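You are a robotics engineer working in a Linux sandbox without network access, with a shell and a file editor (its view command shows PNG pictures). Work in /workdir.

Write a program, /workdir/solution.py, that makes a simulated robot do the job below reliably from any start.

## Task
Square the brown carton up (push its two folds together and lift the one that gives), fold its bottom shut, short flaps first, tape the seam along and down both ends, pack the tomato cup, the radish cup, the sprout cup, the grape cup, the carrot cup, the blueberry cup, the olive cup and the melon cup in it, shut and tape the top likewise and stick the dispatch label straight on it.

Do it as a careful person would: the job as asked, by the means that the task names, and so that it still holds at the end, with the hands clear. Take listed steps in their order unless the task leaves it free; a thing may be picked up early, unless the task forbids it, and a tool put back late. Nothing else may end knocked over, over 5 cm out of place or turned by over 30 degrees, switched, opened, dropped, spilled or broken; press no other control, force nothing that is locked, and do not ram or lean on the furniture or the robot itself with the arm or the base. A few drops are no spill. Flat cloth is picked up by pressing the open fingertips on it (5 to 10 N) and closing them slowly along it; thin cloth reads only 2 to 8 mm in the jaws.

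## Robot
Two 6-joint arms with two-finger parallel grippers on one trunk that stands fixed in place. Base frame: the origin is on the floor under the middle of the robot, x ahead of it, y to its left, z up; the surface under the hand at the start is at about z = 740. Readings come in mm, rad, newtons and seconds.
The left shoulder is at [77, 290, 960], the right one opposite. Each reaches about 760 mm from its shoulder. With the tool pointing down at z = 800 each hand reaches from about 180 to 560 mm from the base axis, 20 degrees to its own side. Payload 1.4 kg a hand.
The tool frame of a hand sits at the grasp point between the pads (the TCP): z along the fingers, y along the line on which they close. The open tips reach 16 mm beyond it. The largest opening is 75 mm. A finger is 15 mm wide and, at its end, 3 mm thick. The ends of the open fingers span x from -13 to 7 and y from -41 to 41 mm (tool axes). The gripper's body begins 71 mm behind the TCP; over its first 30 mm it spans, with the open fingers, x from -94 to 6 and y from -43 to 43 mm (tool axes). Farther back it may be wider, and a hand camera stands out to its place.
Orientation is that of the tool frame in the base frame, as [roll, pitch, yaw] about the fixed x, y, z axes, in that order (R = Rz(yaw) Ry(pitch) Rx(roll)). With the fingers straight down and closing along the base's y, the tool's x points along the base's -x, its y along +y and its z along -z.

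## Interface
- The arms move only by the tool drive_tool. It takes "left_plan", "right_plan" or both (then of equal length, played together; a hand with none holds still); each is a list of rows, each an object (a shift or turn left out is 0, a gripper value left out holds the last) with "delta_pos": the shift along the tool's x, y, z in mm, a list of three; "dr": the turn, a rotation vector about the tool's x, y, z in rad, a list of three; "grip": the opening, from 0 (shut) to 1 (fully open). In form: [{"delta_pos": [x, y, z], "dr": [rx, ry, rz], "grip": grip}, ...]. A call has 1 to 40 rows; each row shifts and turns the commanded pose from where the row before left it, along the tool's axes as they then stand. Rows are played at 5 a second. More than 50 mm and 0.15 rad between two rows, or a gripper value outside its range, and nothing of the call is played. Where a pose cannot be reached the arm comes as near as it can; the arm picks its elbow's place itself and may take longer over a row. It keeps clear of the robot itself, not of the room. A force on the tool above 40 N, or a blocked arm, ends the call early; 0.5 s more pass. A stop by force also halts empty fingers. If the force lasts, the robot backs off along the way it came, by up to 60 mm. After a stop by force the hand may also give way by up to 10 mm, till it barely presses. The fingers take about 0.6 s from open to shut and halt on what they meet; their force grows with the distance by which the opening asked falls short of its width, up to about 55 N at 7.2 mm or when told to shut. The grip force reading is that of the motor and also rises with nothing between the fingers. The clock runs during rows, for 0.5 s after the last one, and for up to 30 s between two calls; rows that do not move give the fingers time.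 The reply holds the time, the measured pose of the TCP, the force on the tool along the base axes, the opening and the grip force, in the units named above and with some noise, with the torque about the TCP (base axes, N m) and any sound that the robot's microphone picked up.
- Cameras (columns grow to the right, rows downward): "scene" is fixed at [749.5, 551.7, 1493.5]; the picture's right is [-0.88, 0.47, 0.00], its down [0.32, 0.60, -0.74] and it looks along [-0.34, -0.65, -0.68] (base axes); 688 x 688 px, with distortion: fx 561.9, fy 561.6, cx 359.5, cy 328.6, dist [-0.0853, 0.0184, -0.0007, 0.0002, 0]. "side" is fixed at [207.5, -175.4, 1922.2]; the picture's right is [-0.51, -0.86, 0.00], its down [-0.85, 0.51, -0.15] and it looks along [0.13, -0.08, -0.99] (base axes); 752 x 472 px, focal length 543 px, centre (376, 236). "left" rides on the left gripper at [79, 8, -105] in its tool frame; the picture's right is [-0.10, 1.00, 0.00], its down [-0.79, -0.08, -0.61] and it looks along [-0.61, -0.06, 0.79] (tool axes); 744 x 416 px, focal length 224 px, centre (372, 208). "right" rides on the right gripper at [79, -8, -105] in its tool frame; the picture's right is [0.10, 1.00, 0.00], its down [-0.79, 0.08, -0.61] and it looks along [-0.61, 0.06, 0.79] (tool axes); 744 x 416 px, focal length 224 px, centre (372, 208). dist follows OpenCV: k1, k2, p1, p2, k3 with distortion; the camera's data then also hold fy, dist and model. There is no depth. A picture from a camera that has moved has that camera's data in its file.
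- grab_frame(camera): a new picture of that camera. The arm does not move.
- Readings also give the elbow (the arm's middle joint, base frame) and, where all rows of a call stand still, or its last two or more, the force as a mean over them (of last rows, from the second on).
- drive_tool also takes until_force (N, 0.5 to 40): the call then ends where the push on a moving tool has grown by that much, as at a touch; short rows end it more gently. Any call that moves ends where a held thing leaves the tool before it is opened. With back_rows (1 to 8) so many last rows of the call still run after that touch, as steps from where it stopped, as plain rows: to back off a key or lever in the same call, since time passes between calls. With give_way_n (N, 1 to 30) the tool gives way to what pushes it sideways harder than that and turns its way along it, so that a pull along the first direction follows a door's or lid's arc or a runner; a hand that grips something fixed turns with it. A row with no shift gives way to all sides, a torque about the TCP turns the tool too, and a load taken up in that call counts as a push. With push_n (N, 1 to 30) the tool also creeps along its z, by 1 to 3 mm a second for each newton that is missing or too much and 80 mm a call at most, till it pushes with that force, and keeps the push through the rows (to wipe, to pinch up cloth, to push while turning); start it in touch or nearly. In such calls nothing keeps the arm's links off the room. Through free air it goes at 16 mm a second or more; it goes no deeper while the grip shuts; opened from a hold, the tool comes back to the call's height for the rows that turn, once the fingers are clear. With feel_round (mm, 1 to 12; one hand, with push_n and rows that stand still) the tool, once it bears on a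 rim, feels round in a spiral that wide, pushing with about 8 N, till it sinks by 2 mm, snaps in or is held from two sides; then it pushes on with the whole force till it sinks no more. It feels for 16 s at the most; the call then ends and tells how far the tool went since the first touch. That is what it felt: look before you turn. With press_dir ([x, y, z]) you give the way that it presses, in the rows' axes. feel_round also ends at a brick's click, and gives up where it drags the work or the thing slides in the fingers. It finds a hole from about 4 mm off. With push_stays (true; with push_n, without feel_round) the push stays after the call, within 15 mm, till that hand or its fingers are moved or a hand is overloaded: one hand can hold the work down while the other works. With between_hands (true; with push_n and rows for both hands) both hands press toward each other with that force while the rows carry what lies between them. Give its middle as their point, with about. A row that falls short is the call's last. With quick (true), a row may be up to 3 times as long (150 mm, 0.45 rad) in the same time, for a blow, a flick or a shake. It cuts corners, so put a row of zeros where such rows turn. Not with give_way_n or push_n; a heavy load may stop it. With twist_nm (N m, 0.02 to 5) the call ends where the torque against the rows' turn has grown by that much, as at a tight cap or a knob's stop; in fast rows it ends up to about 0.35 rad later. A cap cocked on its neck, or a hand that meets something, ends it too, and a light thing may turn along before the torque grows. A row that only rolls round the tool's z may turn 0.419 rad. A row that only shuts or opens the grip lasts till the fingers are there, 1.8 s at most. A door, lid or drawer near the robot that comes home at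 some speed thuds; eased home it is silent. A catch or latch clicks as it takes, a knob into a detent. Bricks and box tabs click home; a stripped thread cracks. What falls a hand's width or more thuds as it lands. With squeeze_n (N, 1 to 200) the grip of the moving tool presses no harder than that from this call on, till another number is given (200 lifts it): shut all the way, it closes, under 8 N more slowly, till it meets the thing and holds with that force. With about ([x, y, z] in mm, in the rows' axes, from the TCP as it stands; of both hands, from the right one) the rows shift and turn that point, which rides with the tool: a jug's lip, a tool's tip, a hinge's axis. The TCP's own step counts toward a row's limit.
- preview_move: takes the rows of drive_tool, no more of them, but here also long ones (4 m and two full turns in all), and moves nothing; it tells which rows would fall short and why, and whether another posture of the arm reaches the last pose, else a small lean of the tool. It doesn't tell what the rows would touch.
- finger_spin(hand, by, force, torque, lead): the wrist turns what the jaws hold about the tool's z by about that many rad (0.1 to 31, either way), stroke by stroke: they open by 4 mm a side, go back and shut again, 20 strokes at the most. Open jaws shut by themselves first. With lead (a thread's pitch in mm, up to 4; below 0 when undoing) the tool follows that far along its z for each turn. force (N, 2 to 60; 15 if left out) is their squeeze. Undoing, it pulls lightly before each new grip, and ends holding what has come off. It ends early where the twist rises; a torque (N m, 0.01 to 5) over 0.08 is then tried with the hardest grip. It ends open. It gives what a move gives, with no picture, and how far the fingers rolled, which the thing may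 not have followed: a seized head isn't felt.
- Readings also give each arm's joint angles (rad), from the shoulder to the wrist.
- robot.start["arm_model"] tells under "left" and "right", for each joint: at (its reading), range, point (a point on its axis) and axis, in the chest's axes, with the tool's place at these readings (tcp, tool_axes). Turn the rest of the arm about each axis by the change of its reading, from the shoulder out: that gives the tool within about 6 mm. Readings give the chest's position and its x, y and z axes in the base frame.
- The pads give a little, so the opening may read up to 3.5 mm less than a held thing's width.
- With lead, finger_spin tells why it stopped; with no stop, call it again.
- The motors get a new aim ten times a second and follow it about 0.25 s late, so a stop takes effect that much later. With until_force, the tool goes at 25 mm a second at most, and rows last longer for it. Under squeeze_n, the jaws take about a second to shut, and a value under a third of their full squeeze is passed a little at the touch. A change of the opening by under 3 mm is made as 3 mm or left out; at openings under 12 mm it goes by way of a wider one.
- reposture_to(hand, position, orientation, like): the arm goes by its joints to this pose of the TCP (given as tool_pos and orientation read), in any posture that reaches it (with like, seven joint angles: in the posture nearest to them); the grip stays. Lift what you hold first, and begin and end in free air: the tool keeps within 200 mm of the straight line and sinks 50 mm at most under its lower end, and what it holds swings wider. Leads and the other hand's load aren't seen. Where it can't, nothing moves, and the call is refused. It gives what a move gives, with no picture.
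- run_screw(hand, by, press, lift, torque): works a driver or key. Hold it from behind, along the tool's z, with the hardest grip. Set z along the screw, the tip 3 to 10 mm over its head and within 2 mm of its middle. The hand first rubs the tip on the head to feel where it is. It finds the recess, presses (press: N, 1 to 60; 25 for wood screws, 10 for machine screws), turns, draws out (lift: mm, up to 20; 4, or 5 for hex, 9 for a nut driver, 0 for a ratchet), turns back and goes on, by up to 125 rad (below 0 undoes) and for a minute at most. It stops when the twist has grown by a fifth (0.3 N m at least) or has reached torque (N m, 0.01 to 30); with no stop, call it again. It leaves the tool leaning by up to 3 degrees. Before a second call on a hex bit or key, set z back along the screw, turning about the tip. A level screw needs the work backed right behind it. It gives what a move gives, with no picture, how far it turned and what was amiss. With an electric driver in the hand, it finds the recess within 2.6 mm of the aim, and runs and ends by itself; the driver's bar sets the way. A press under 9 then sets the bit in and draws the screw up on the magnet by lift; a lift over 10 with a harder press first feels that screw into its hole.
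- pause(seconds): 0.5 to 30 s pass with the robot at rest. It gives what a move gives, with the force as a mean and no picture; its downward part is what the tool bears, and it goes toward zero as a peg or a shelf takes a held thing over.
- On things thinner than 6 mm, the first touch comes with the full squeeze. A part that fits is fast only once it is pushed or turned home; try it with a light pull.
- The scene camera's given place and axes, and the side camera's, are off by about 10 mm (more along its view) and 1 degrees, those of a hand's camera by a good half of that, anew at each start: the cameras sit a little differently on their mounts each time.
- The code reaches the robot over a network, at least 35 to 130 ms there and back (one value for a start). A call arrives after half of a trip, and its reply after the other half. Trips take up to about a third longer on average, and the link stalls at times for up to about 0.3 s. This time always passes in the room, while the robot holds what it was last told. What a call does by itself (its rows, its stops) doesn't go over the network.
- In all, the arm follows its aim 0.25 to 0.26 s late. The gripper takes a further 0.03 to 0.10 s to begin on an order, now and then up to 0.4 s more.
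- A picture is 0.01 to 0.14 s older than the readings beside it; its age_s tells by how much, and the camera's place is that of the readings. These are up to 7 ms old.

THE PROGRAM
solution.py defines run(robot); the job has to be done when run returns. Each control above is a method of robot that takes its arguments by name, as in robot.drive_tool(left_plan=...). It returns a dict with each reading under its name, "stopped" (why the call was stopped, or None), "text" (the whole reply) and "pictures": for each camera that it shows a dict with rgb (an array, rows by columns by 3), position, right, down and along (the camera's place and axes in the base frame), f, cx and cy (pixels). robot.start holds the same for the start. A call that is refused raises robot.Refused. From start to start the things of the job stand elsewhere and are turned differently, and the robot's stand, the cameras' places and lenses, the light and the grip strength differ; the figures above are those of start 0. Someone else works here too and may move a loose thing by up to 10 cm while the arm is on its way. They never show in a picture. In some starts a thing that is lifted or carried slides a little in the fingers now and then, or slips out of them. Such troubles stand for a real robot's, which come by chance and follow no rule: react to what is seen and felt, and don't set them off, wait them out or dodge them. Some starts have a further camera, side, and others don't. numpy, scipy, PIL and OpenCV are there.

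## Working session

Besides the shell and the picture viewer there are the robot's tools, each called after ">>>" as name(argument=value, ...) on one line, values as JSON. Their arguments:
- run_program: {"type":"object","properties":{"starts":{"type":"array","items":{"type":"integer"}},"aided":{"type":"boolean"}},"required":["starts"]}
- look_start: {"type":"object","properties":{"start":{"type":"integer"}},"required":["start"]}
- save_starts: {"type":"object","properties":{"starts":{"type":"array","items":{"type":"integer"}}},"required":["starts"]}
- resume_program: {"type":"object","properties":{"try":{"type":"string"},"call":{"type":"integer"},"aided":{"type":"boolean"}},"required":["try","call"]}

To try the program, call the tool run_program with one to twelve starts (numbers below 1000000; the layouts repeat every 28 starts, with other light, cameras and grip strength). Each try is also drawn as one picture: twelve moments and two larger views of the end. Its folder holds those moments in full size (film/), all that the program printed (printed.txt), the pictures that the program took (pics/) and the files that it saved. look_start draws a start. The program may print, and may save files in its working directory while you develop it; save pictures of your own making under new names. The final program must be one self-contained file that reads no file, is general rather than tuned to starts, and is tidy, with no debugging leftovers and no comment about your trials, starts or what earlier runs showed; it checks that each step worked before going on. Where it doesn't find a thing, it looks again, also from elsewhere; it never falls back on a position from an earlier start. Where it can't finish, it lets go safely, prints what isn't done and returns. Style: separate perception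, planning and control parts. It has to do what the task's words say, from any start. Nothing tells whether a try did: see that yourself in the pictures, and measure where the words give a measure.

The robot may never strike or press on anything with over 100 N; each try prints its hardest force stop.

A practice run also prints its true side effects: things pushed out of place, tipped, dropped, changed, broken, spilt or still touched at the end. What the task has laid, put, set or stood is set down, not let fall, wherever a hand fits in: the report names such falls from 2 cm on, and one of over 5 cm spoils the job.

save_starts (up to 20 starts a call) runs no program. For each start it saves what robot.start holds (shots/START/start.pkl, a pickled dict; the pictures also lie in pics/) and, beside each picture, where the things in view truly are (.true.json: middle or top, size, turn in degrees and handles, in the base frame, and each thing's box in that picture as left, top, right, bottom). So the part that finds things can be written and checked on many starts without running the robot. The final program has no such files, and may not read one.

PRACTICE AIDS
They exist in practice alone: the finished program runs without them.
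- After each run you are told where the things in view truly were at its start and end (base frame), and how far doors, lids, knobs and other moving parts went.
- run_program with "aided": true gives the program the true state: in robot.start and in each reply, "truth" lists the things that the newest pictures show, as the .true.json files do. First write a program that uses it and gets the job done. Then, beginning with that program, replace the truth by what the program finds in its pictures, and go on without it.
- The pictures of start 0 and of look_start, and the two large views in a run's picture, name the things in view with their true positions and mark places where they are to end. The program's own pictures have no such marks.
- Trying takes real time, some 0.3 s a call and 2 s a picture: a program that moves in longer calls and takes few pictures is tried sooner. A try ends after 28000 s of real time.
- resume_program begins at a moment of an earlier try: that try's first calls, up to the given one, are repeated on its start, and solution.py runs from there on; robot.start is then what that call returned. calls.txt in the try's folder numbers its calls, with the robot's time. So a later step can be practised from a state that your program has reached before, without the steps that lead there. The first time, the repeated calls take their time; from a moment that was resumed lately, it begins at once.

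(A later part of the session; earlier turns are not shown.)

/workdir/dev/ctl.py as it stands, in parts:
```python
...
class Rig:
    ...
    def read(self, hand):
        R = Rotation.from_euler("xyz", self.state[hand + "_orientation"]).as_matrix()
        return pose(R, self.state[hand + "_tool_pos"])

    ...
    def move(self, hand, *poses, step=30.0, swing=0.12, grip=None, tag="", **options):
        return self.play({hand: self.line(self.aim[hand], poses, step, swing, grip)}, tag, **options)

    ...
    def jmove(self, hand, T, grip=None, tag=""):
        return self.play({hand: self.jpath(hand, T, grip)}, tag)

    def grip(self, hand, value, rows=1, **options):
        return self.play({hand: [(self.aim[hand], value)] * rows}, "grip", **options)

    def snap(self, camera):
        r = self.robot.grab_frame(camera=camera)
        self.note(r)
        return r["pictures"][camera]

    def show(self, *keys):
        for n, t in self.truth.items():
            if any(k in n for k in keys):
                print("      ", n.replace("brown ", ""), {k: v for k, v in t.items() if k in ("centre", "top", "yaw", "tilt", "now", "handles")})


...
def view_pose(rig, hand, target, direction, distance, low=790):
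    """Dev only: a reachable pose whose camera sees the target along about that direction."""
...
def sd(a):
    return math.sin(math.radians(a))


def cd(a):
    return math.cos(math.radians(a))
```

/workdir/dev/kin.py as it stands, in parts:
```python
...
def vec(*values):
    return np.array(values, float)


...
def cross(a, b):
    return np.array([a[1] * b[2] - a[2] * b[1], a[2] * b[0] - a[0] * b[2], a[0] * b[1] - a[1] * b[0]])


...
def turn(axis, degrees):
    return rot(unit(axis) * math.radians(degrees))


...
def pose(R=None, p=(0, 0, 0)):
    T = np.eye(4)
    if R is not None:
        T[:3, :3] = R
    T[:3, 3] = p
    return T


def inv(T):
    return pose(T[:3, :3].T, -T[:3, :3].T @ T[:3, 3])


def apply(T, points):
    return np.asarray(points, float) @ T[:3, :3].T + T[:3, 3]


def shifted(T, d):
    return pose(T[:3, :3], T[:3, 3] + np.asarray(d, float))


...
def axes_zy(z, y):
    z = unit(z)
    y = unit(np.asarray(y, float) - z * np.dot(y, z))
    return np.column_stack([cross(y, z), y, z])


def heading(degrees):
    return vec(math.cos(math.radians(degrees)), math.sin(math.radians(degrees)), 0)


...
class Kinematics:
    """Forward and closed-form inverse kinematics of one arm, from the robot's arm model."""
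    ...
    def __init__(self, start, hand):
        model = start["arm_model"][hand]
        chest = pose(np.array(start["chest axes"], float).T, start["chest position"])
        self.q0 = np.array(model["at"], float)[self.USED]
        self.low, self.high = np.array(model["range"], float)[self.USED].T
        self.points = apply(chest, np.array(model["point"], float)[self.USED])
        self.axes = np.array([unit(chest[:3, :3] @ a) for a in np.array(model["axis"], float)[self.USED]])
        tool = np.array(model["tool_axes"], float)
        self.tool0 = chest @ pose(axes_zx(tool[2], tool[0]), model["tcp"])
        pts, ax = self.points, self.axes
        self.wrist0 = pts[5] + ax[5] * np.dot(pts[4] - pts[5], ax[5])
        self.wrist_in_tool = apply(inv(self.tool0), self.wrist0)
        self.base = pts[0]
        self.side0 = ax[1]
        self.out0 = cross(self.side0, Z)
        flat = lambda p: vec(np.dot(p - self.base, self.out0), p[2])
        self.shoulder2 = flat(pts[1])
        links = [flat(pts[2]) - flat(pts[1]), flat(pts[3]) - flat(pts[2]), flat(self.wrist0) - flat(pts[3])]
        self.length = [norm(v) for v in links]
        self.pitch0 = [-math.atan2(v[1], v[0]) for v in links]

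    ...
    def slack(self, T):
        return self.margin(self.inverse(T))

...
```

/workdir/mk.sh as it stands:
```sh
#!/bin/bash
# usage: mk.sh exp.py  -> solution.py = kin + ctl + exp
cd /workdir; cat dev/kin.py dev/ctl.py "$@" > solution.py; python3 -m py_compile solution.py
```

>>> resume_program(try="011_start11", call=19, aided=true)

```text
start 11: the program ran to its end; ended at 39 s after 21 calls; force stops 0; side effects: cup carton is still touched; tomato cup is still touched; picture: runs/013_start11/film.png
truly, at the start (base frame, mm): brown carton middle [435.0, 65.0, 742.0], turned -90.0 degrees; tomato cup middle [408.0, 251.0, 770.0], turned 72.0 degrees; brown carton inside top [393.0, 65.0, 828.0], turned -90.0 degrees; radish cup middle [323.0, -532.0, 770.0], turned 174.0 degrees; sprout cup middle [404.0, 373.0, 770.0], turned 97.0 degrees; grape cup middle [504.0, 273.0, 770.0], turned 157.0 degrees; carrot cup middle [660.0, 352.0, 770.0], turned 110.0 degrees; blueberry cup middle [569.0, 384.0, 770.0], turned 164.0 degrees; olive cup middle [620.0, 210.0, 770.0], turned -94.0 degrees; melon cup middle [778.0, 278.0, 770.0], turned -145.0 degrees; dispatch label middle [510.0, -475.0, 815.0], turned -90.0 degrees; brown carton back bottom flap middle [344.0, -105.0, 752.0], turned to 0.0 degrees (shut 90.0, open 0.0); brown carton front bottom flap middle [344.0, 65.0, 742.0], turned to 0.0 degrees (shut 90.0, open 0.0); brown carton left bottom flap middle [348.0, 105.0, 749.0], turned to 0.0 degrees (shut 90.0, open 0.0); brown carton back wall middle [435.0, -105.0, 752.0], turned to 178.0 degrees (shut 90.0, open 0.0); brown carton left wall middle [435.0, 105.0, 749.0], turned to 2.0 degrees (shut 90.0, open 0.0)
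truly, at the end (base frame, mm): brown carton middle [446.0, -73.0, 768.0], turned -98.0 degrees; tomato cup middle [422.0, 273.0, 773.0], turned 78.0 degrees; brown carton inside top [402.0, -86.0, 853.0], turned -98.0 degrees; radish cup middle [323.0, -532.0, 770.0], turned 174.0 degrees; sprout cup middle [404.0, 373.0, 770.0], turned 97.0 degrees; grape cup middle [504.0, 273.0, 770.0], turned 157.0 degrees; carrot cup middle [660.0, 352.0, 770.0], turned 110.0 degrees; blueberry cup middle [569.0, 384.0, 770.0], turned 164.0 degrees; olive cup middle [620.0, 210.0, 770.0], turned -94.0 degrees; melon cup middle [778.0, 278.0, 770.0], turned -145.0 degrees; dispatch label middle [510.0, -475.0, 815.0], turned -90.0 degrees; brown carton left wall middle [456.0, 0.0, 868.0], turned to 67.0 degrees (shut 90.0, open 0.0); brown carton right wall middle [423.0, -245.0, 812.0], turned to 67.0 degrees (shut 90.0, open 0.0); red tape gun middle [454.0, -341.0, 769.0], turned 10.0 degrees; brown carton right top flap middle [509.0, -256.0, 812.0], turned to -0.0 degrees (shut 90.0, open 0.0); brown carton left top flap middle [543.0, -12.0, 867.0], turned to 1.2 degrees (shut 90.0, open 0.0)
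truly, parts that move: brown carton back bottom flap turns from 90 (shut) to 0 (open) degrees: 0 at the start, 0 to 0 on the way, 0 at the end; brown carton front bottom flap turns from 90 (shut) to 0 (open) degrees: 0 at the start, 0 to 0 on the way, 0 at the end; brown carton left bottom flap turns from 90 (shut) to 0 (open) degrees: 0 at the start, 0 to 0 on the way, 0 at the end; brown carton back wall turns from 90 (shut) to 0 (open) degrees: 178 at the start, 45 to 178 on the way, 45 at the end; brown carton left wall turns from 90 (shut) to 0 (open) degrees: 2 at the start, 2 to 135 on the way, 67 at the end; brown carton right wall turns from 90 (shut) to 0 (open) degrees: 110.1 at the start, 67 to 135 on the way, 67 at the end; brown carton right bottom flap turns from 90 (shut) to 0 (open) degrees: -0 at the start, -0 to -0 on the way, -0 at the end; brown carton right top flap turns from 90 (shut) to 0 (open) degrees: -0 at the start, -0 to -0 on the way, -0 at the end
mething outside); the command the left wrist leant on something, up to 46 N | hardest press of base, trunk or arm so far: 45 N
       rwi=135 lwe=135 rbfi=0 ltfe=1 rtfi=0 lbfe=0 {'centre': [443.0, -92.0, 769.0], 'yaw': -95.0, 'tilt': 13}
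   !! slack left  -0.02 [-0.02, -0.02, -0.01, -0.0, 0.01, 0.01, 0.02]
 28.5            L p[453  48 810] e[ 28.  -15.9  44.8] a13.4 F[ 2  0 -5] o0.0 R p[ 426 -140  881] e[ -6.3 -28.5  31.5] a3.1 F[-7 -1  0] o0.0 stopped in row 4 (left hand): the arm was blocked (hand on something outside); the command the left wrist leant on something, up to 48 N | hardest press of base, trunk or arm so far: 47 N
       rwi=133 lwe=133 rbfi=0 ltfe=1 rtfi=0 bwa=46 {'centre': [435.0, -79.0, 768.0], 'yaw': -92.0, 'tilt': 12}
   !! slack left  -0.02 [-0.02, -0.02, -0.02, -0.01, -0.0, 0.0, 0.01, 0.02, 0.03]
 30.2            L p[462  57 809] e[ 36.6 -18.6  44.3] a14.9 F[2 0 3] o0.0 R p[ 421 -128  879] e[-10.6 -31.2  50.5] a3.5 F[ 1 -1  2] o0.0 stopped in row 5 (left hand): the arm was blocked (hand on something outside); the command the left wrist leant on something, up to 47 N | hardest press of base, trunk or arm so far: 47 N
       rwi=135 lwe=135 rbfi=0 ltfe=1 rtfi=0 bwa=45 {'centre': [435.0, -69.0, 770.0], 'yaw': -94.0, 'tilt': 13}
 31.4            R p[ 435 -143  867] e[ 2.8 -0.3 -2.4] a0.8 F[-7 -2  1] o0.0  the left wrist leant on something, up to 8 N | hardest press of base, trunk or arm so far: 47 N
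       rwi=132 lwe=132 rtfi=0 rbfi=0 ltfe=1 {'centre': [445.0, -72.0, 769.0], 'yaw': -99.0, 'tilt': 12}
 33.2            R p[ 435 -189  891] e[ 2.9 -1.5 -4.9] a1.2 F[ 1  1 -2] o0.0  the left wrist leant on something, up to 5 N | hardest press of base, trunk or arm so far: 47 N
       rwi=109 lwe=109 rtfi=0 rbfi=0 ltfe=1 {'centre': [446.0, -73.0, 769.0], 'yaw': -98.0, 'tilt': 12}
 34.9            R p[ 437 -240  903] e[ 4.8 -1.3 -1.7] a1.7 F[3 0 0] o0.0  hardest press of base, trunk or arm so far: 47 N
       rwi=91 lwe=91 rtfi=0 ltfe=1 rbfi=0 {'centre': [446.0, -73.0, 769.0], 'yaw': -98.0, 'tilt': 12}
 36.7            R p[ 437 -292  894] e[ 4.6 -2.3 -1. ] a1.7 F[-6  2  0] o0.0  hardest press of base, trunk or arm so far: 47 N
       rwi=73 lwe=73 rtfi=0 ltfe=1 lbfe=0 {'centre': [446.0, -73.0, 769.0], 'yaw': -98.0, 'tilt': 12}
 38.4            R p[ 436 -337  868] e[ 4.1 -1.4 -0.9] a1.1 F[-5  2  0] o0.0  hardest press of base, trunk or arm so far: 47 N
       lwe=67 rwi=67 rtfi=0 ltfe=1 {'centre': [446.0, -73.0, 768.0], 'yaw': -98.0, 'tilt': 12}
```

```bash
cd /workdir
cat > dev/cam.py <<'EOF'
import json,cv2,numpy as np
def load(path):
    d=json.load(open(path[:-4]+'.json')); d['bgr']=cv2.imread(path)
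    d['R']=np.array([d['right'],d['down'],d['along']]).T; d['p']=np.array(d['position'],float)
    return d
def project(d,P):
    c=(np.asarray(P,float)-d['p'])@d['R']; x=c[...,0]/c[...,2]; y=c[...,1]/c[...,2]
    if 'dist' in d:
        k1,k2,p1,p2,k3=d['dist'][:5]; r=x*x+y*y; s=1+k1*r+k2*r*r+k3*r**3
        x,y=x*s+2*p1*x*y+p2*(r+2*x*x),y*s+p1*(r+2*y*y)+2*p2*x*y
    return np.stack([x*d['f']+d['cx'],y*d.get('fy',d['f'])+d['cy']],-1)
def rect(d,o,ex,ey,xr,yr,s=3):
    xs=np.arange(xr[0],xr[1],1/s); ys=np.arange(yr[1],yr[0],-1/s)
    P=np.asarray(o,float)+xs[None,:,None]*np.asarray(ex,float)+ys[:,None,None]*np.asarray(ey,float)
    uv=project(d,P).astype(np.float32)-0.5
    im=cv2.remap(d['bgr'],uv[...,0],uv[...,1],cv2.INTER_CUBIC)
    for x in range(int(np.ceil(xr[0]/20))*20,xr[1],20):
        u=int((x-xr[0])*s); im[::4,u]=(255,255,0); cv2.putText(im,str(x),(u+2,12),0,.4,(0,255,255),1)
    for y in range(int(np.ceil(yr[0]/20))*20,yr[1],20):
        v=min(int((yr[1]-y)*s),im.shape[0]-1); im[v,::4]=(255,255,0); cv2.putText(im,str(y),(2,v-2),0,.4,(0,255,255),1)
    return im
EOF
python3 -c "
import sys; sys.path.insert(0,'dev')
from cam import *; from kin import *
o=[]
d=load('runs/004_start8/pics/009_right.png')
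o.append(rect(d,[404,-341,794],heading(10),heading(100),(-180,180),(-80,80),3.6))
d=load('runs/004_start8/pics/005_right.png')
o.append(rect(d,[404,-341,794],heading(10),heading(100),(-180,180),(-80,80),3.6))
cv2.imwrite('tmp/m.png',np.vstack(o))
"
```

```text
(no output)
```

View /workdir/tmp/m.png

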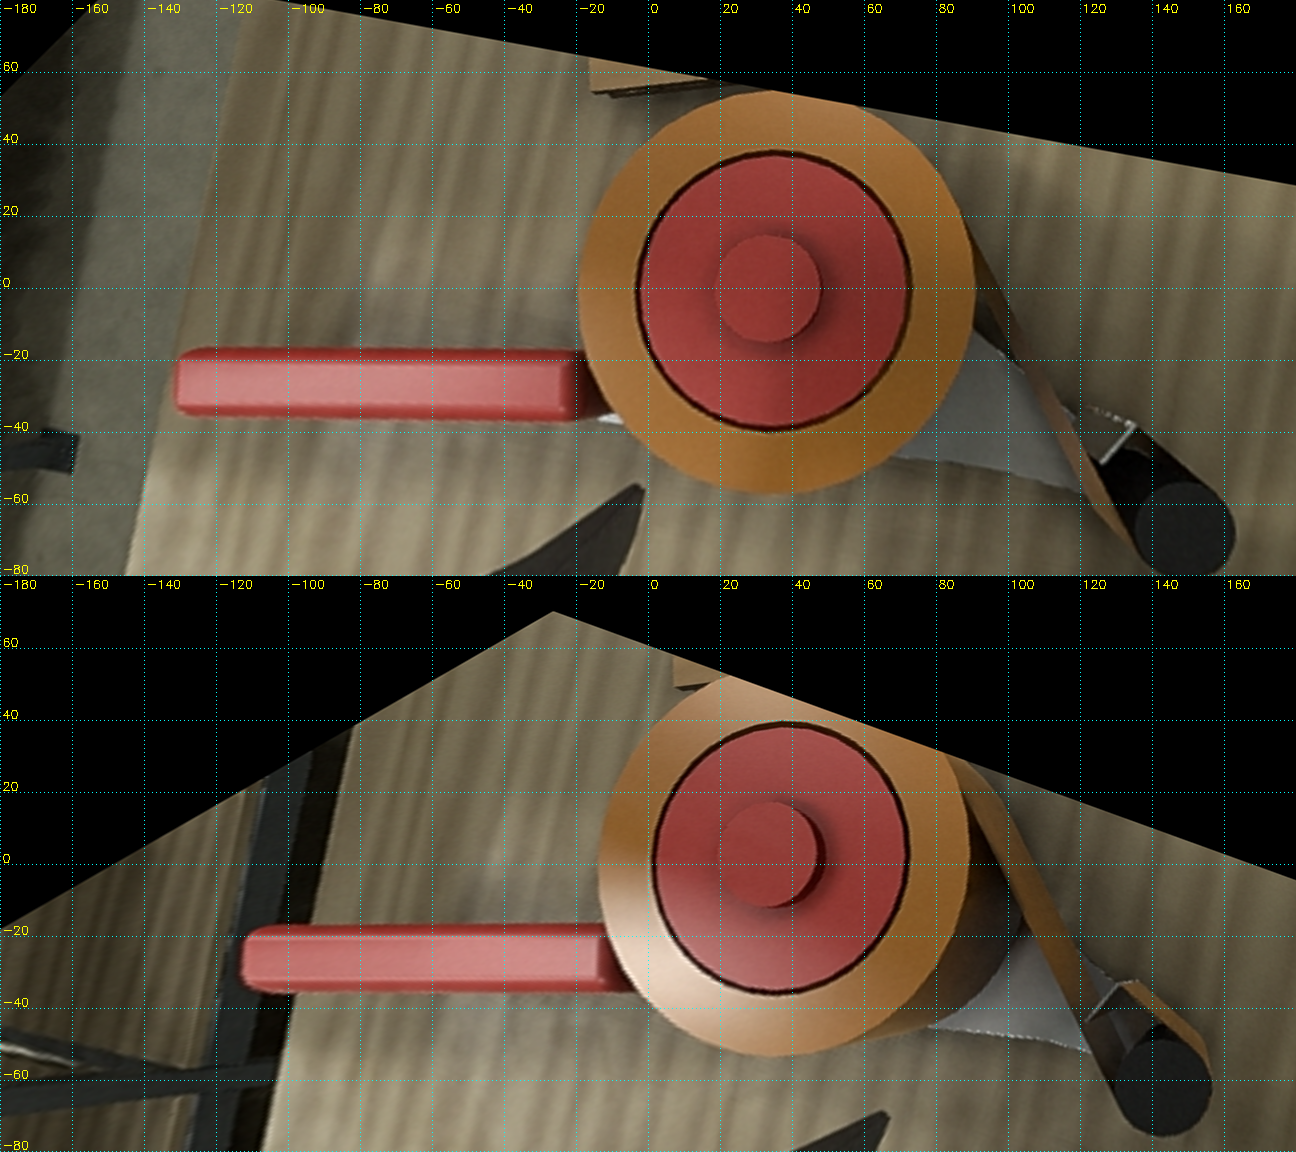

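```bash
cd /workdir
cat > tmp/s1.py <<'EOF'
import sys,pickle; sys.path.insert(0,'dev')
from kin import *
np.set_printoptions(precision=2,suppress=True,linewidth=200)
s=pickle.load(open('shots/11/start.pkl','rb'))
K=Kinematics(s,'right')
ROLLER=vec(232,-41,0)
def gun(p,d,beta):
    b=math.radians(beta); u=-(d*math.cos(b)+Z*math.sin(b)); v=-d*math.sin(b)+Z*math.cos(b)
    R=np.column_stack([u,v,cross(u,v)]); return pose(R,p-R@ROLLER)
def grasp(kind,gam,at):
    g=math.radians(gam); z=-Z*math.cos(g)+X*math.sin(g)
    return pose(axes_zy(z,Y if kind=='P' else -Y),[at,0,0])
res=[]
for kind,gam,at in [('P',-30,15),('P',-15,15),('P',0,15),('P',20,15),('P',40,15),('P',60,15),('Q',0,40),('Q',-20,40),('Q',20,40),('Q',40,40)]:
  G=grasp(kind,gam,at); best=[]
  for cx in (300,350,400,450,500):
   for cy in (-200,-100,0,100):
    for yaw in range(0,360,15):
        d=heading(yaw); m=9
        for top in (928,843):
            c=vec(cx,cy,top)
            for p,b in ((c-d*139-Z*45,70),(c-d*139+Z*14,70),(c+Z*14,50),(c+d*139+Z*14,35),(c+d*139-Z*45,35),(c+d*139-Z*45,70)):
                m=min(m,K.slack(gun(p,d,b)@G))
                if m<0: break
        best.append((round(m,2),cx,cy,yaw))
  best.sort(reverse=True); print(kind,gam,sum(b[0]>0.05 for b in best),best[:6])
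EOF
python3 tmp/s1.py
```

```text
P -30 0 [(-0.44, 500, 100, 90), (-0.49, 300, 100, 195), (-0.53, 400, 100, 180), (-0.56, 500, 100, 75), (-0.56, 500, 0, 90), (-0.56, 400, 0, 180)]
P -15 0 [(-0.33, 500, 100, 75), (-0.45, 500, 0, 75), (-0.45, 450, 100, 75), (-0.45, 400, 100, 90), (-0.5, 450, 100, 90), (-0.54, 500, 100, 90)]
P 0 0 [(-0.65, 300, -200, 45), (-0.66, 350, -200, 45), (-0.67, 300, -100, 60), (-0.68, 300, -200, 60), (-0.68, 300, -200, 30), (-0.69, 350, -100, 60)]
P 20 0 [(-0.01, 400, 100, 195), (-0.01, 400, -200, 45), (-0.01, 350, 0, 195), (-0.02, 400, -200, 150), (-0.04, 450, 0, 180), (-0.06, 450, -200, 165)]
P 40 0 [(-0.0, 400, 0, 75), (-0.0, 400, -100, 195), (-0.02, 300, 0, 180), (-0.03, 350, 0, 75), (-0.03, 300, -200, 195), (-0.04, 400, 0, 180)]
P 60 0 [(-0.01, 300, -100, 165), (-0.03, 300, 0, 180), (-0.04, 300, 0, 195), (-0.06, 400, -100, 195), (-0.06, 300, -200, 210), (-0.07, 350, -200, 180)]
Q 0 69 [(0.67, 500, 100, 135), (0.59, 450, 100, 135), (0.54, 500, 0, 120), (0.52, 400, 100, 135), (0.48, 450, 0, 120), (0.48, 350, 100, 135)]
Q -20 1 [(0.08, 500, 100, 135), (0.02, 500, 100, 120), (-0.01, 450, 100, 165), (-0.02, 450, 100, 150), (-0.03, 500, 100, 150), (-0.03, 450, 100, 135)]
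Q 20 77 [(0.77, 450, 100, 150), (0.75, 350, 100, 165), (0.73, 500, -100, 135), (0.73, 450, 0, 150), (0.7, 500, 0, 150), (0.7, 400, 100, 165)]
Q 40 41 [(0.55, 500, -200, 135), (0.55, 450, -100, 150), (0.54, 450, 0, 150), (0.54, 350, 100, 165), (0.52, 500, -100, 135), (0.52, 400, 0, 165)]
```

```bash
cd /workdir; cat >> dev/ctl.py <<'EOF'


ROLLER = vec(232, -41, 0)


def gun_at(p, d, beta):
    u = -(d * cd(beta) + Z * sd(beta))
    v = -d * sd(beta) + Z * cd(beta)
    R = np.column_stack([u, v, cross(u, v)])
    return pose(R, p - R @ ROLLER)


def gun_grasp(kind, gam, at, w=0):
    return pose(axes_zy(-Z * cd(gam) + X * sd(gam), Y if kind == "P" else -Y), [at, 0, w])


def gun_truth(g):
    t = g.truth["red tape gun"]
    return pose(turn(Z, t["yaw"]), t["handles"][0])
EOF
cat > dev/e5.py <<'EOF'
def run(robot):
    g=Rig(robot)
    G0=pose(turn(Z,10),[365,-374,769])
    P=gun_grasp('P',0,10,0); Q=gun_grasp('Q',0,40,0)
    g.jmove('right',shifted(G0@P,Z*120),grip=0.7)
    g.move('right',G0@P); g.snap('right')
    g.grip('right',0,2)
    g.move('right',shifted(G0@P,Z*40),step=10); g.snap('right'); g.show('gun')
    G1=pose(turn(Z,52),[310,-425,769])
    g.move('right',shifted(G1@P,Z*40),G1@P,step=15)
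    g.grip('right',0.7,2); g.snap('right'); g.show('gun')
    g.move('right',shifted(G1@P,Z*110))
    G1=gun_truth(g)
    g.jmove('right',shifted(G1@Q,Z*110)); g.move('right',G1@Q); g.snap('right')
    g.grip('right',0,2)
    g.move('right',shifted(G1@Q,Z*150),step=15); g.snap('right'); g.show('gun')
    d=Y
    g.jmove('right',gun_at(vec(435,-180,860),d,60)@Q)
    g.snap('right'); g.snap('scene'); g.snap('side'); g.show('gun')
EOF
./mk.sh dev/e5.py
```

```text
(no output)
```

>>> run_program(starts=[11], aided=true)

```text
start 11: the program ran to its end; ended at 30 s after 20 calls; force stops 0; side effects: cup gun is still touched; picture: runs/014_start11/film.png
truly, at the start (base frame, mm): brown carton middle [435.0, 65.0, 742.0], turned -90.0 degrees; tomato cup middle [408.0, 251.0, 770.0], turned 72.0 degrees; brown carton inside top [393.0, 65.0, 828.0], turned -90.0 degrees; radish cup middle [323.0, -532.0, 770.0], turned 174.0 degrees; sprout cup middle [404.0, 373.0, 770.0], turned 97.0 degrees; grape cup middle [504.0, 273.0, 770.0], turned 157.0 degrees; carrot cup middle [660.0, 352.0, 770.0], turned 110.0 degrees; blueberry cup middle [569.0, 384.0, 770.0], turned 164.0 degrees; olive cup middle [620.0, 210.0, 770.0], turned -94.0 degrees; melon cup middle [778.0, 278.0, 770.0], turned -145.0 degrees; dispatch label middle [510.0, -475.0, 815.0], turned -90.0 degrees; brown carton back bottom flap middle [344.0, -105.0, 752.0], turned to 0.0 degrees (shut 90.0, open 0.0); brown carton front bottom flap middle [344.0, 65.0, 742.0], turned to 0.0 degrees (shut 90.0, open 0.0); brown carton left bottom flap middle [348.0, 105.0, 749.0], turned to 0.0 degrees (shut 90.0, open 0.0); brown carton back wall middle [435.0, -105.0, 752.0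], turned to 178.0 degrees (shut 90.0, open 0.0); brown carton left wall middle [435.0, 105.0, 749.0], turned to 2.0 degrees (shut 90.0, open 0.0)
truly, at the end (base frame, mm): brown carton middle [435.0, 65.0, 742.0], turned -90.0 degrees; tomato cup middle [408.0, 251.0, 770.0], turned 72.0 degrees; brown carton inside top [393.0, 65.0, 828.0], turned -90.0 degrees; radish cup middle [323.0, -532.0, 770.0], turned 174.0 degrees; sprout cup middle [404.0, 373.0, 770.0], turned 97.0 degrees; grape cup middle [504.0, 273.0, 770.0], turned 157.0 degrees; carrot cup middle [660.0, 352.0, 770.0], turned 110.0 degrees; blueberry cup middle [569.0, 384.0, 770.0], turned 164.0 degrees; olive cup middle [620.0, 210.0, 770.0], turned -94.0 degrees; melon cup middle [778.0, 278.0, 770.0], turned -145.0 degrees; dispatch label middle [510.0, -475.0, 815.0], turned -90.0 degrees; red tape gun middle [433.0, -159.0, 991.0], turned -103.0 degrees; brown carton back wall middle [435.0, -105.0, 752.0], turned to 178.0 degrees (shut 90.0, open 0.0); brown carton back top flap middle [526.0, -105.0, 752.0], turned to 0.0 degrees (shut 90.0, open 0.0); brown carton back bottom flap middle [344.0, -105.0, 752.0], turned to 0.0 degrees (shut 90.0, open 0.0); brown carton front top flap middle [526.0, 65.0, 742.0], turned to 0.0 degrees (shut 90.0, open 0.0)
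truly, parts that move: brown carton back bottom flap turns from 90 (shut) to 0 (open) degrees: 0 at the start, 0 to 0 on the way, 0 at the end; brown carton front bottom flap turns from 90 (shut) to 0 (open) degrees: 0 at the start, 0 to 0 on the way, 0 at the end; brown carton left bottom flap turns from 90 (shut) to 0 (open) degrees: 0 at the start, 0 to 0 on the way, 0 at the end; brown carton back wall turns from 90 (shut) to 0 (open) degrees: 178 at the start, 178 to 178 on the way, 178 at the end; brown carton left wall turns from 90 (shut) to 0 (open) degrees: 2 at the start, 2 to 2 on the way, 2 at the end; brown carton back top flap turns from 90 (shut) to 0 (open) degrees: 0 at the start, 0 to 0 on the way, 0 at the end; brown carton right bottom flap turns from 90 (shut) to 0 (open) degrees: -0 at the start, -0 to -0 on the way, -0 at the end; brown carton right wall turns from 90 (shut) to 0 (open) degrees: 2 at the start, 2 to 2 on the way, 2 at the end
  2.6            R p[ 374 -371  892] e[-1.1  1.2  2.7] a0.4 F[ 5 -1  1] o52.9  
  4.0            R p[ 377 -372  770] e[2.1 0.6 0.8] a0.3 F[1 0 2] o52.9  
  5.5 grip       R p[ 377 -372  769] e[1.9 0.4 0.4] a0.3 F[ 0 -1  4] o21.8  
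  6.9            R p[ 370 -372  807] e[-4.5  0.5 -2.4] a1.4 F[ 0  0 -7] o21.8  
       red tape gun {'centre': [447.0, -337.0, 803.0], 'yaw': 11.0, 'tilt': 2, 'handles': [[358.0, -372.0, 806.0]]}
  9.7            R p[ 317 -419  771] e[ 0.6 -1.7  1.8] a0.6 F[0 0 2] o21.8  
 11.1 grip       R p[ 317 -418  770] e[ 0.9 -1.4  1.1] a0.5 F[0 1 2] o52.7  
       red tape gun {'centre': [355.0, -340.0, 769.0], 'yaw': 53.0, 'tilt': 0, 'handles': [[312.0, -425.0, 769.0]]}
 12.6            R p[ 314 -418  878] e[-1.8 -0.7 -0.6] a0.5 F[ 1  0 -3] o52.7  
 18.3            R p[ 336 -392  879] e[ 0.   1.1 -0.2] a0.4 F[ 4 -1  0] o52.7  
 19.7            R p[ 337 -393  770] e[1.1 0.3 1.1] a0.3 F[-2  1  1] o52.7  
 21.0 grip       R p[ 338 -394  770] e[ 2.4 -0.9  1. ] a0.6 F[-1  1  3] o21.8  
 23.7            R p[ 335 -396  915] e[-1.1 -2.4 -3.7] a1.3 F[ 1 -1 -6] o21.8  
       red tape gun {'centre': [348.0, -341.0, 914.0], 'yaw': 54.0, 'tilt': 2, 'handles': [[307.0, -427.0, 916.0]]}
 29.7            R p[ 434 -117 1033] e[ -1.5   2.9 -13.5] a2.4 F[ 3  3 -4] o21.8  
       red tape gun {'centre': [433.0, -159.0, 991.0], 'yaw': -103.0, 'tilt': 83, 'handles': [[443.0, -93.0, 1059.0]]}
```

```bash
cd /workdir; cat >> dev/ctl.py <<'EOF'


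def gun_state(g, Q):
    G = g.read("right") @ inv(Q)
    r = apply(G, ROLLER)
    return "roller %s beta %.0f" % (np.round(r), math.degrees(math.atan2(-G[2, 0], G[2, 1])))
EOF
cat > dev/e6.py <<'EOF'
def run(robot):
    g=Rig(robot)
    Q=gun_grasp('Q',0,40,0); d=Y
    T=view_pose(g,'left',vec(435,-130,770),[0.8,-1,-0.35],330,850)
    if T is not None: g.jmove('left',T)
    def to(y,z,b,step=10):
        g.move('right',gun_at(vec(435,y,z),d,b)@Q,step=step,swing=0.06,tag='%d %d %d'%(y,z,b)); print('        ',gun_state(g,Q),g.state['right_moment'])
    to(-180,800,60,20); to(-180,780,60); to(-180,770,60); to(-180,760,60)
    g.snap('left')
    to(-150,760,60); to(-120,760,60); g.snap('left'); g.show('brown carton')
    to(-80,760,60); g.snap('left')
    for b in (80,100,115,130,145):
        to(-80,760,b); g.snap('left')
    to(-80,850,120); g.snap('left'); g.snap('side'); g.snap('scene')
EOF
./mk.sh dev/e6.py
```

```text
(no output)
```

>>> resume_program(try="014_start11", call=20, aided=true)

```text
start 11: the program ran to its end; ended at 54 s after 25 calls; force stops 0; side effects: cup gun is still touched; picture: runs/015_start11/film.png
truly, at the start (base frame, mm): brown carton middle [435.0, 65.0, 742.0], turned -90.0 degrees; tomato cup middle [408.0, 251.0, 770.0], turned 72.0 degrees; brown carton inside top [393.0, 65.0, 828.0], turned -90.0 degrees; radish cup middle [323.0, -532.0, 770.0], turned 174.0 degrees; sprout cup middle [404.0, 373.0, 770.0], turned 97.0 degrees; grape cup middle [504.0, 273.0, 770.0], turned 157.0 degrees; carrot cup middle [660.0, 352.0, 770.0], turned 110.0 degrees; blueberry cup middle [569.0, 384.0, 770.0], turned 164.0 degrees; olive cup middle [620.0, 210.0, 770.0], turned -94.0 degrees; melon cup middle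 [778.0, 278.0, 770.0], turned -145.0 degrees; dispatch label middle [510.0, -475.0, 815.0], turned -90.0 degrees; brown carton back bottom flap middle [344.0, -105.0, 752.0], turned to 0.0 degrees (shut 90.0, open 0.0); brown carton front bottom flap middle [344.0, 65.0, 742.0], turned to 0.0 degrees (shut 90.0, open 0.0); brown carton left bottom flap middle [348.0, 105.0, 749.0], turned to 0.0 degrees (shut 90.0, open 0.0); brown carton back wall middle [435.0, -105.0, 752.0], turned to 178.0 degrees (shut 90.0, open 0.0); brown carton left wall middle [435.0, 105.0, 749.0], turned to 2.0 degrees (shut 90.0, open 0.0)
truly, at the end (base frame, mm): brown carton middle [435.0, 65.0, 742.0], turned -90.0 degrees; tomato cup middle [408.0, 251.0, 770.0], turned 72.0 degrees; brown carton inside top [393.0, 65.0, 828.0], turned -90.0 degrees; radish cup middle [323.0, -532.0, 770.0], turned 174.0 degrees; sprout cup middle [404.0, 373.0, 770.0], turned 97.0 degrees; grape cup middle [504.0, 273.0, 770.0], turned 157.0 degrees; carrot cup middle [660.0, 352.0, 770.0], turned 110.0 degrees; blueberry cup middle [569.0, 384.0, 770.0], turned 164.0 degrees; olive cup middle [620.0, 210.0, 770.0], turned -94.0 degrees; melon cup middle [778.0, 278.0, 770.0], turned -145.0 degrees; dispatch label middle [510.0, -475.0, 815.0], turned -90.0 degrees; red tape gun middle [440.0, -112.0, 978.0], turned -127.0 degrees; brown carton front bottom flap middle [344.0, 65.0, 742.0], turned to -0.0 degrees (shut 90.0, open 0.0); brown carton left bottom flap middle [348.0, 105.0, 749.0], turned to 0.0 degrees (shut 90.0, open 0.0); brown carton left wall middle [435.0, 105.0, 749.0], turned to 2.0 degrees (shut 90.0, open 0.0); brown carton back bottom flap middle [344.0, -105.0, 752.0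], turned to 0.0 degrees (shut 90.0, open 0.0)
truly, parts that move: brown carton back bottom flap turns from 90 (shut) to 0 (open) degrees: 0 at the start, 0 to 0 on the way, 0 at the end; brown carton front bottom flap turns from 90 (shut) to 0 (open) degrees: 0 at the start, 0 to 0 on the way, -0 at the end; brown carton left bottom flap turns from 90 (shut) to 0 (open) degrees: 0 at the start, 0 to 0 on the way, 0 at the end; brown carton back wall turns from 90 (shut) to 0 (open) degrees: 178 at the start, 178 to 178 on the way, 178 at the end; brown carton left wall turns from 90 (shut) to 0 (open) degrees: 2 at the start, 2 to 2 on the way, 2 at the end; brown carton back top flap turns from 90 (shut) to 0 (open) degrees: 0 at the start, 0 to 0 on the way, 0 at the end; brown carton front top flap turns from 90 (shut) to 0 (open) degrees: 0 at the start, 0 to 0 on the way, 0 at the end
       carton back bottom flap {'centre': [344.0, -105.0, 752.0], 'handles': [[309.0, -145.0, 752.0]], 'now': 0.0}
       carton front top flap {'centre': [526.0, 65.0, 742.0], 'handles': [[561.0, 65.0, 742.0]], 'now': 0.0}
       carton front bottom flap {'centre': [344.0, 65.0, 742.0], 'handles': [[309.0, 106.0, 742.0]], 'now': -0.0}
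       carton left bottom flap {'centre': [348.0, 105.0, 749.0], 'handles': [[313.0, 78.0, 750.0]], 'now': 0.0}
       carton left wall {'centre': [435.0, 105.0, 749.0], 'now': 2.0}
 41.4 -80 760 60 R p[440 -50 954] e[  5.1 -30.9   7.4] a1.5 F[-1 -5 -2] o21.8  right hand out of reach, approached as far as the arm can: row 2 (row 2: the arm would meet the other arm; short by 8.0 mm and 0.0 rad)
         roller [ 444. -110.  767.] beta 60 [0.3, -0.14, 0.1]
 43.6 -80 760 80 R p[ 438 -119  968] e[  3.4 -32.1  11.9] a2.5 F[ 4  4 -4] o21.8  
         roller [ 446. -115.  772.] beta 79 [-0.01, -0.08, -0.05]
 45.7 -80 760 100 R p[ 441 -185  960] e[  5.8 -31.4  17.9] a3.8 F[1 0 4] o21.8  
         roller [ 453. -107.  780.] beta 101 [0.12, -0.09, -0.11]
   !! slack right -80 760 115 -0.13 [0.09, 0.05, 0.0, -0.04, -0.09, -0.13]
 47.3 -80 760 115 R p[ 442 -208  950] e[ 6.7 -9.6 33.6] a6.8 F[ 2  0 -5] o21.8  right hand out of reach, approached as far as the arm can: row 4 (row 4: joint 4 at its end (1 is at the shoulder); short by 9.0 mm and 0.052 rad)
         roller [ 453. -106.  783.] beta 109 [0.29, -0.22, -0.03]
   !! slack right -80 760 130 -0.49 [-0.19, -0.26, -0.32, -0.38, -0.43, -0.49]
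 48.2 -80 760 130 R p[ 442 -211  948] e[ 7.1 23.6 67.7] a20.1 F[-1  0  4] o21.8  right hand out of reach, approached as far as the arm can: row 1 (row 1: joint 4 at its end (1 is at the shoulder); short by 5.0 mm and 0.017 rad)
         roller [ 453. -107.  783.] beta 110 [0.26, -0.01, -0.03]
   !! slack right -80 760 145 -0.76 [-0.55, -0.6, -0.65, -0.69, -0.73, -0.76]
 49.4 -80 760 145 R p[ 443 -217  944] e[  7.9  43.8 107.8] a32.4 F[1 0 4] o21.8  right hand out of reach, approached as far as the arm can: row 2 (row 2: joint 4 at its end (1 is at the shoulder); short by 11.0 mm and 0.052 rad)
         roller [ 451. -105.  783.] beta 113 [0.24, 0.03, -0.04]
   !! slack right -80 850 120 -0.72 [-0.72, -0.68, -0.63, -0.57, -0.51, -0.44, -0.36, -0.28, -0.2, -0.11, -0.02, 0.07, 0.15, 0.18, 0.2, 0.22, 0.24]
 53.6 -80 850 120 R p[ 439  -86 1035] e[  4.2 125.5  39.1] a34.6 F[-4 -4 -5] o21.8  
         roller [436. -61. 840.] beta 85 [0.26, -0.11, 0.04]
```

```bash
cd /workdir; grep -v "carton\|slack" runs/015_start11/printed.txt | head -15 | cut -c1-170; python3 mont.py last left 2 0.9 0:4
```

```text
 33.8            L p[326  26 874] e[ 0.6  1.8 -0.2] a0.4 F[2 0 2] o75.1  
 35.0 -180 800 60 R p[ 436 -122  990] e[ 1.1 -2.8  3.3] a0.4 F[0 0 0] o21.8  
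         roller [ 437. -183.  803.] beta 60 [0.2, 0.01, 0.07]
 36.1 -180 780 60 R p[ 438 -123  969] e[ 3.  -3.8  2.6] a0.4 F[-1  1  0] o21.8  
         roller [ 438. -184.  783.] beta 60 [0.22, 0.02, 0.0]
 36.9 -180 770 60 R p[ 439 -123  960] e[ 4.  -3.5  3. ] a0.4 F[-1  0  0] o21.8  
         roller [ 439. -184.  773.] beta 60 [0.24, 0.01, 0.0]
 37.7 -180 760 60 R p[ 438 -124  951] e[ 3.1 -4.2  4.2] a0.6 F[-1  1 -1] o21.8  
         roller [ 439. -184.  764.] beta 60 [0.22, 0.06, 0.01]
 39.0 -150 760 60 R p[439 -92 953] e[ 4.3 -2.6  6.6] a1.2 F[-2 -4 -1] o21.8  
         roller [ 443. -151.  766.] beta 60 [0.33, -0.11, 0.06]
 40.2 -120 760 60 R p[441 -62 954] e[ 5.9 -2.4  7.5] a1.4 F[-2 -4 -2] o21.8  
         roller [ 445. -121.  767.] beta 60 [0.31, -0.12, 0.09]
 41.4 -80 760 60 R p[440 -50 954] e[  5.1 -30.9   7.4] a1.5 F[-1 -5 -2] o21.8  right hand out of reach, approached as far as the arm can: row 2 (row 2: the arm would meet
         roller [ 444. -110.  767.] beta 60 [0.3, -0.14, 0.1]
runs/015_start11 4 (748, 1340, 3)
```

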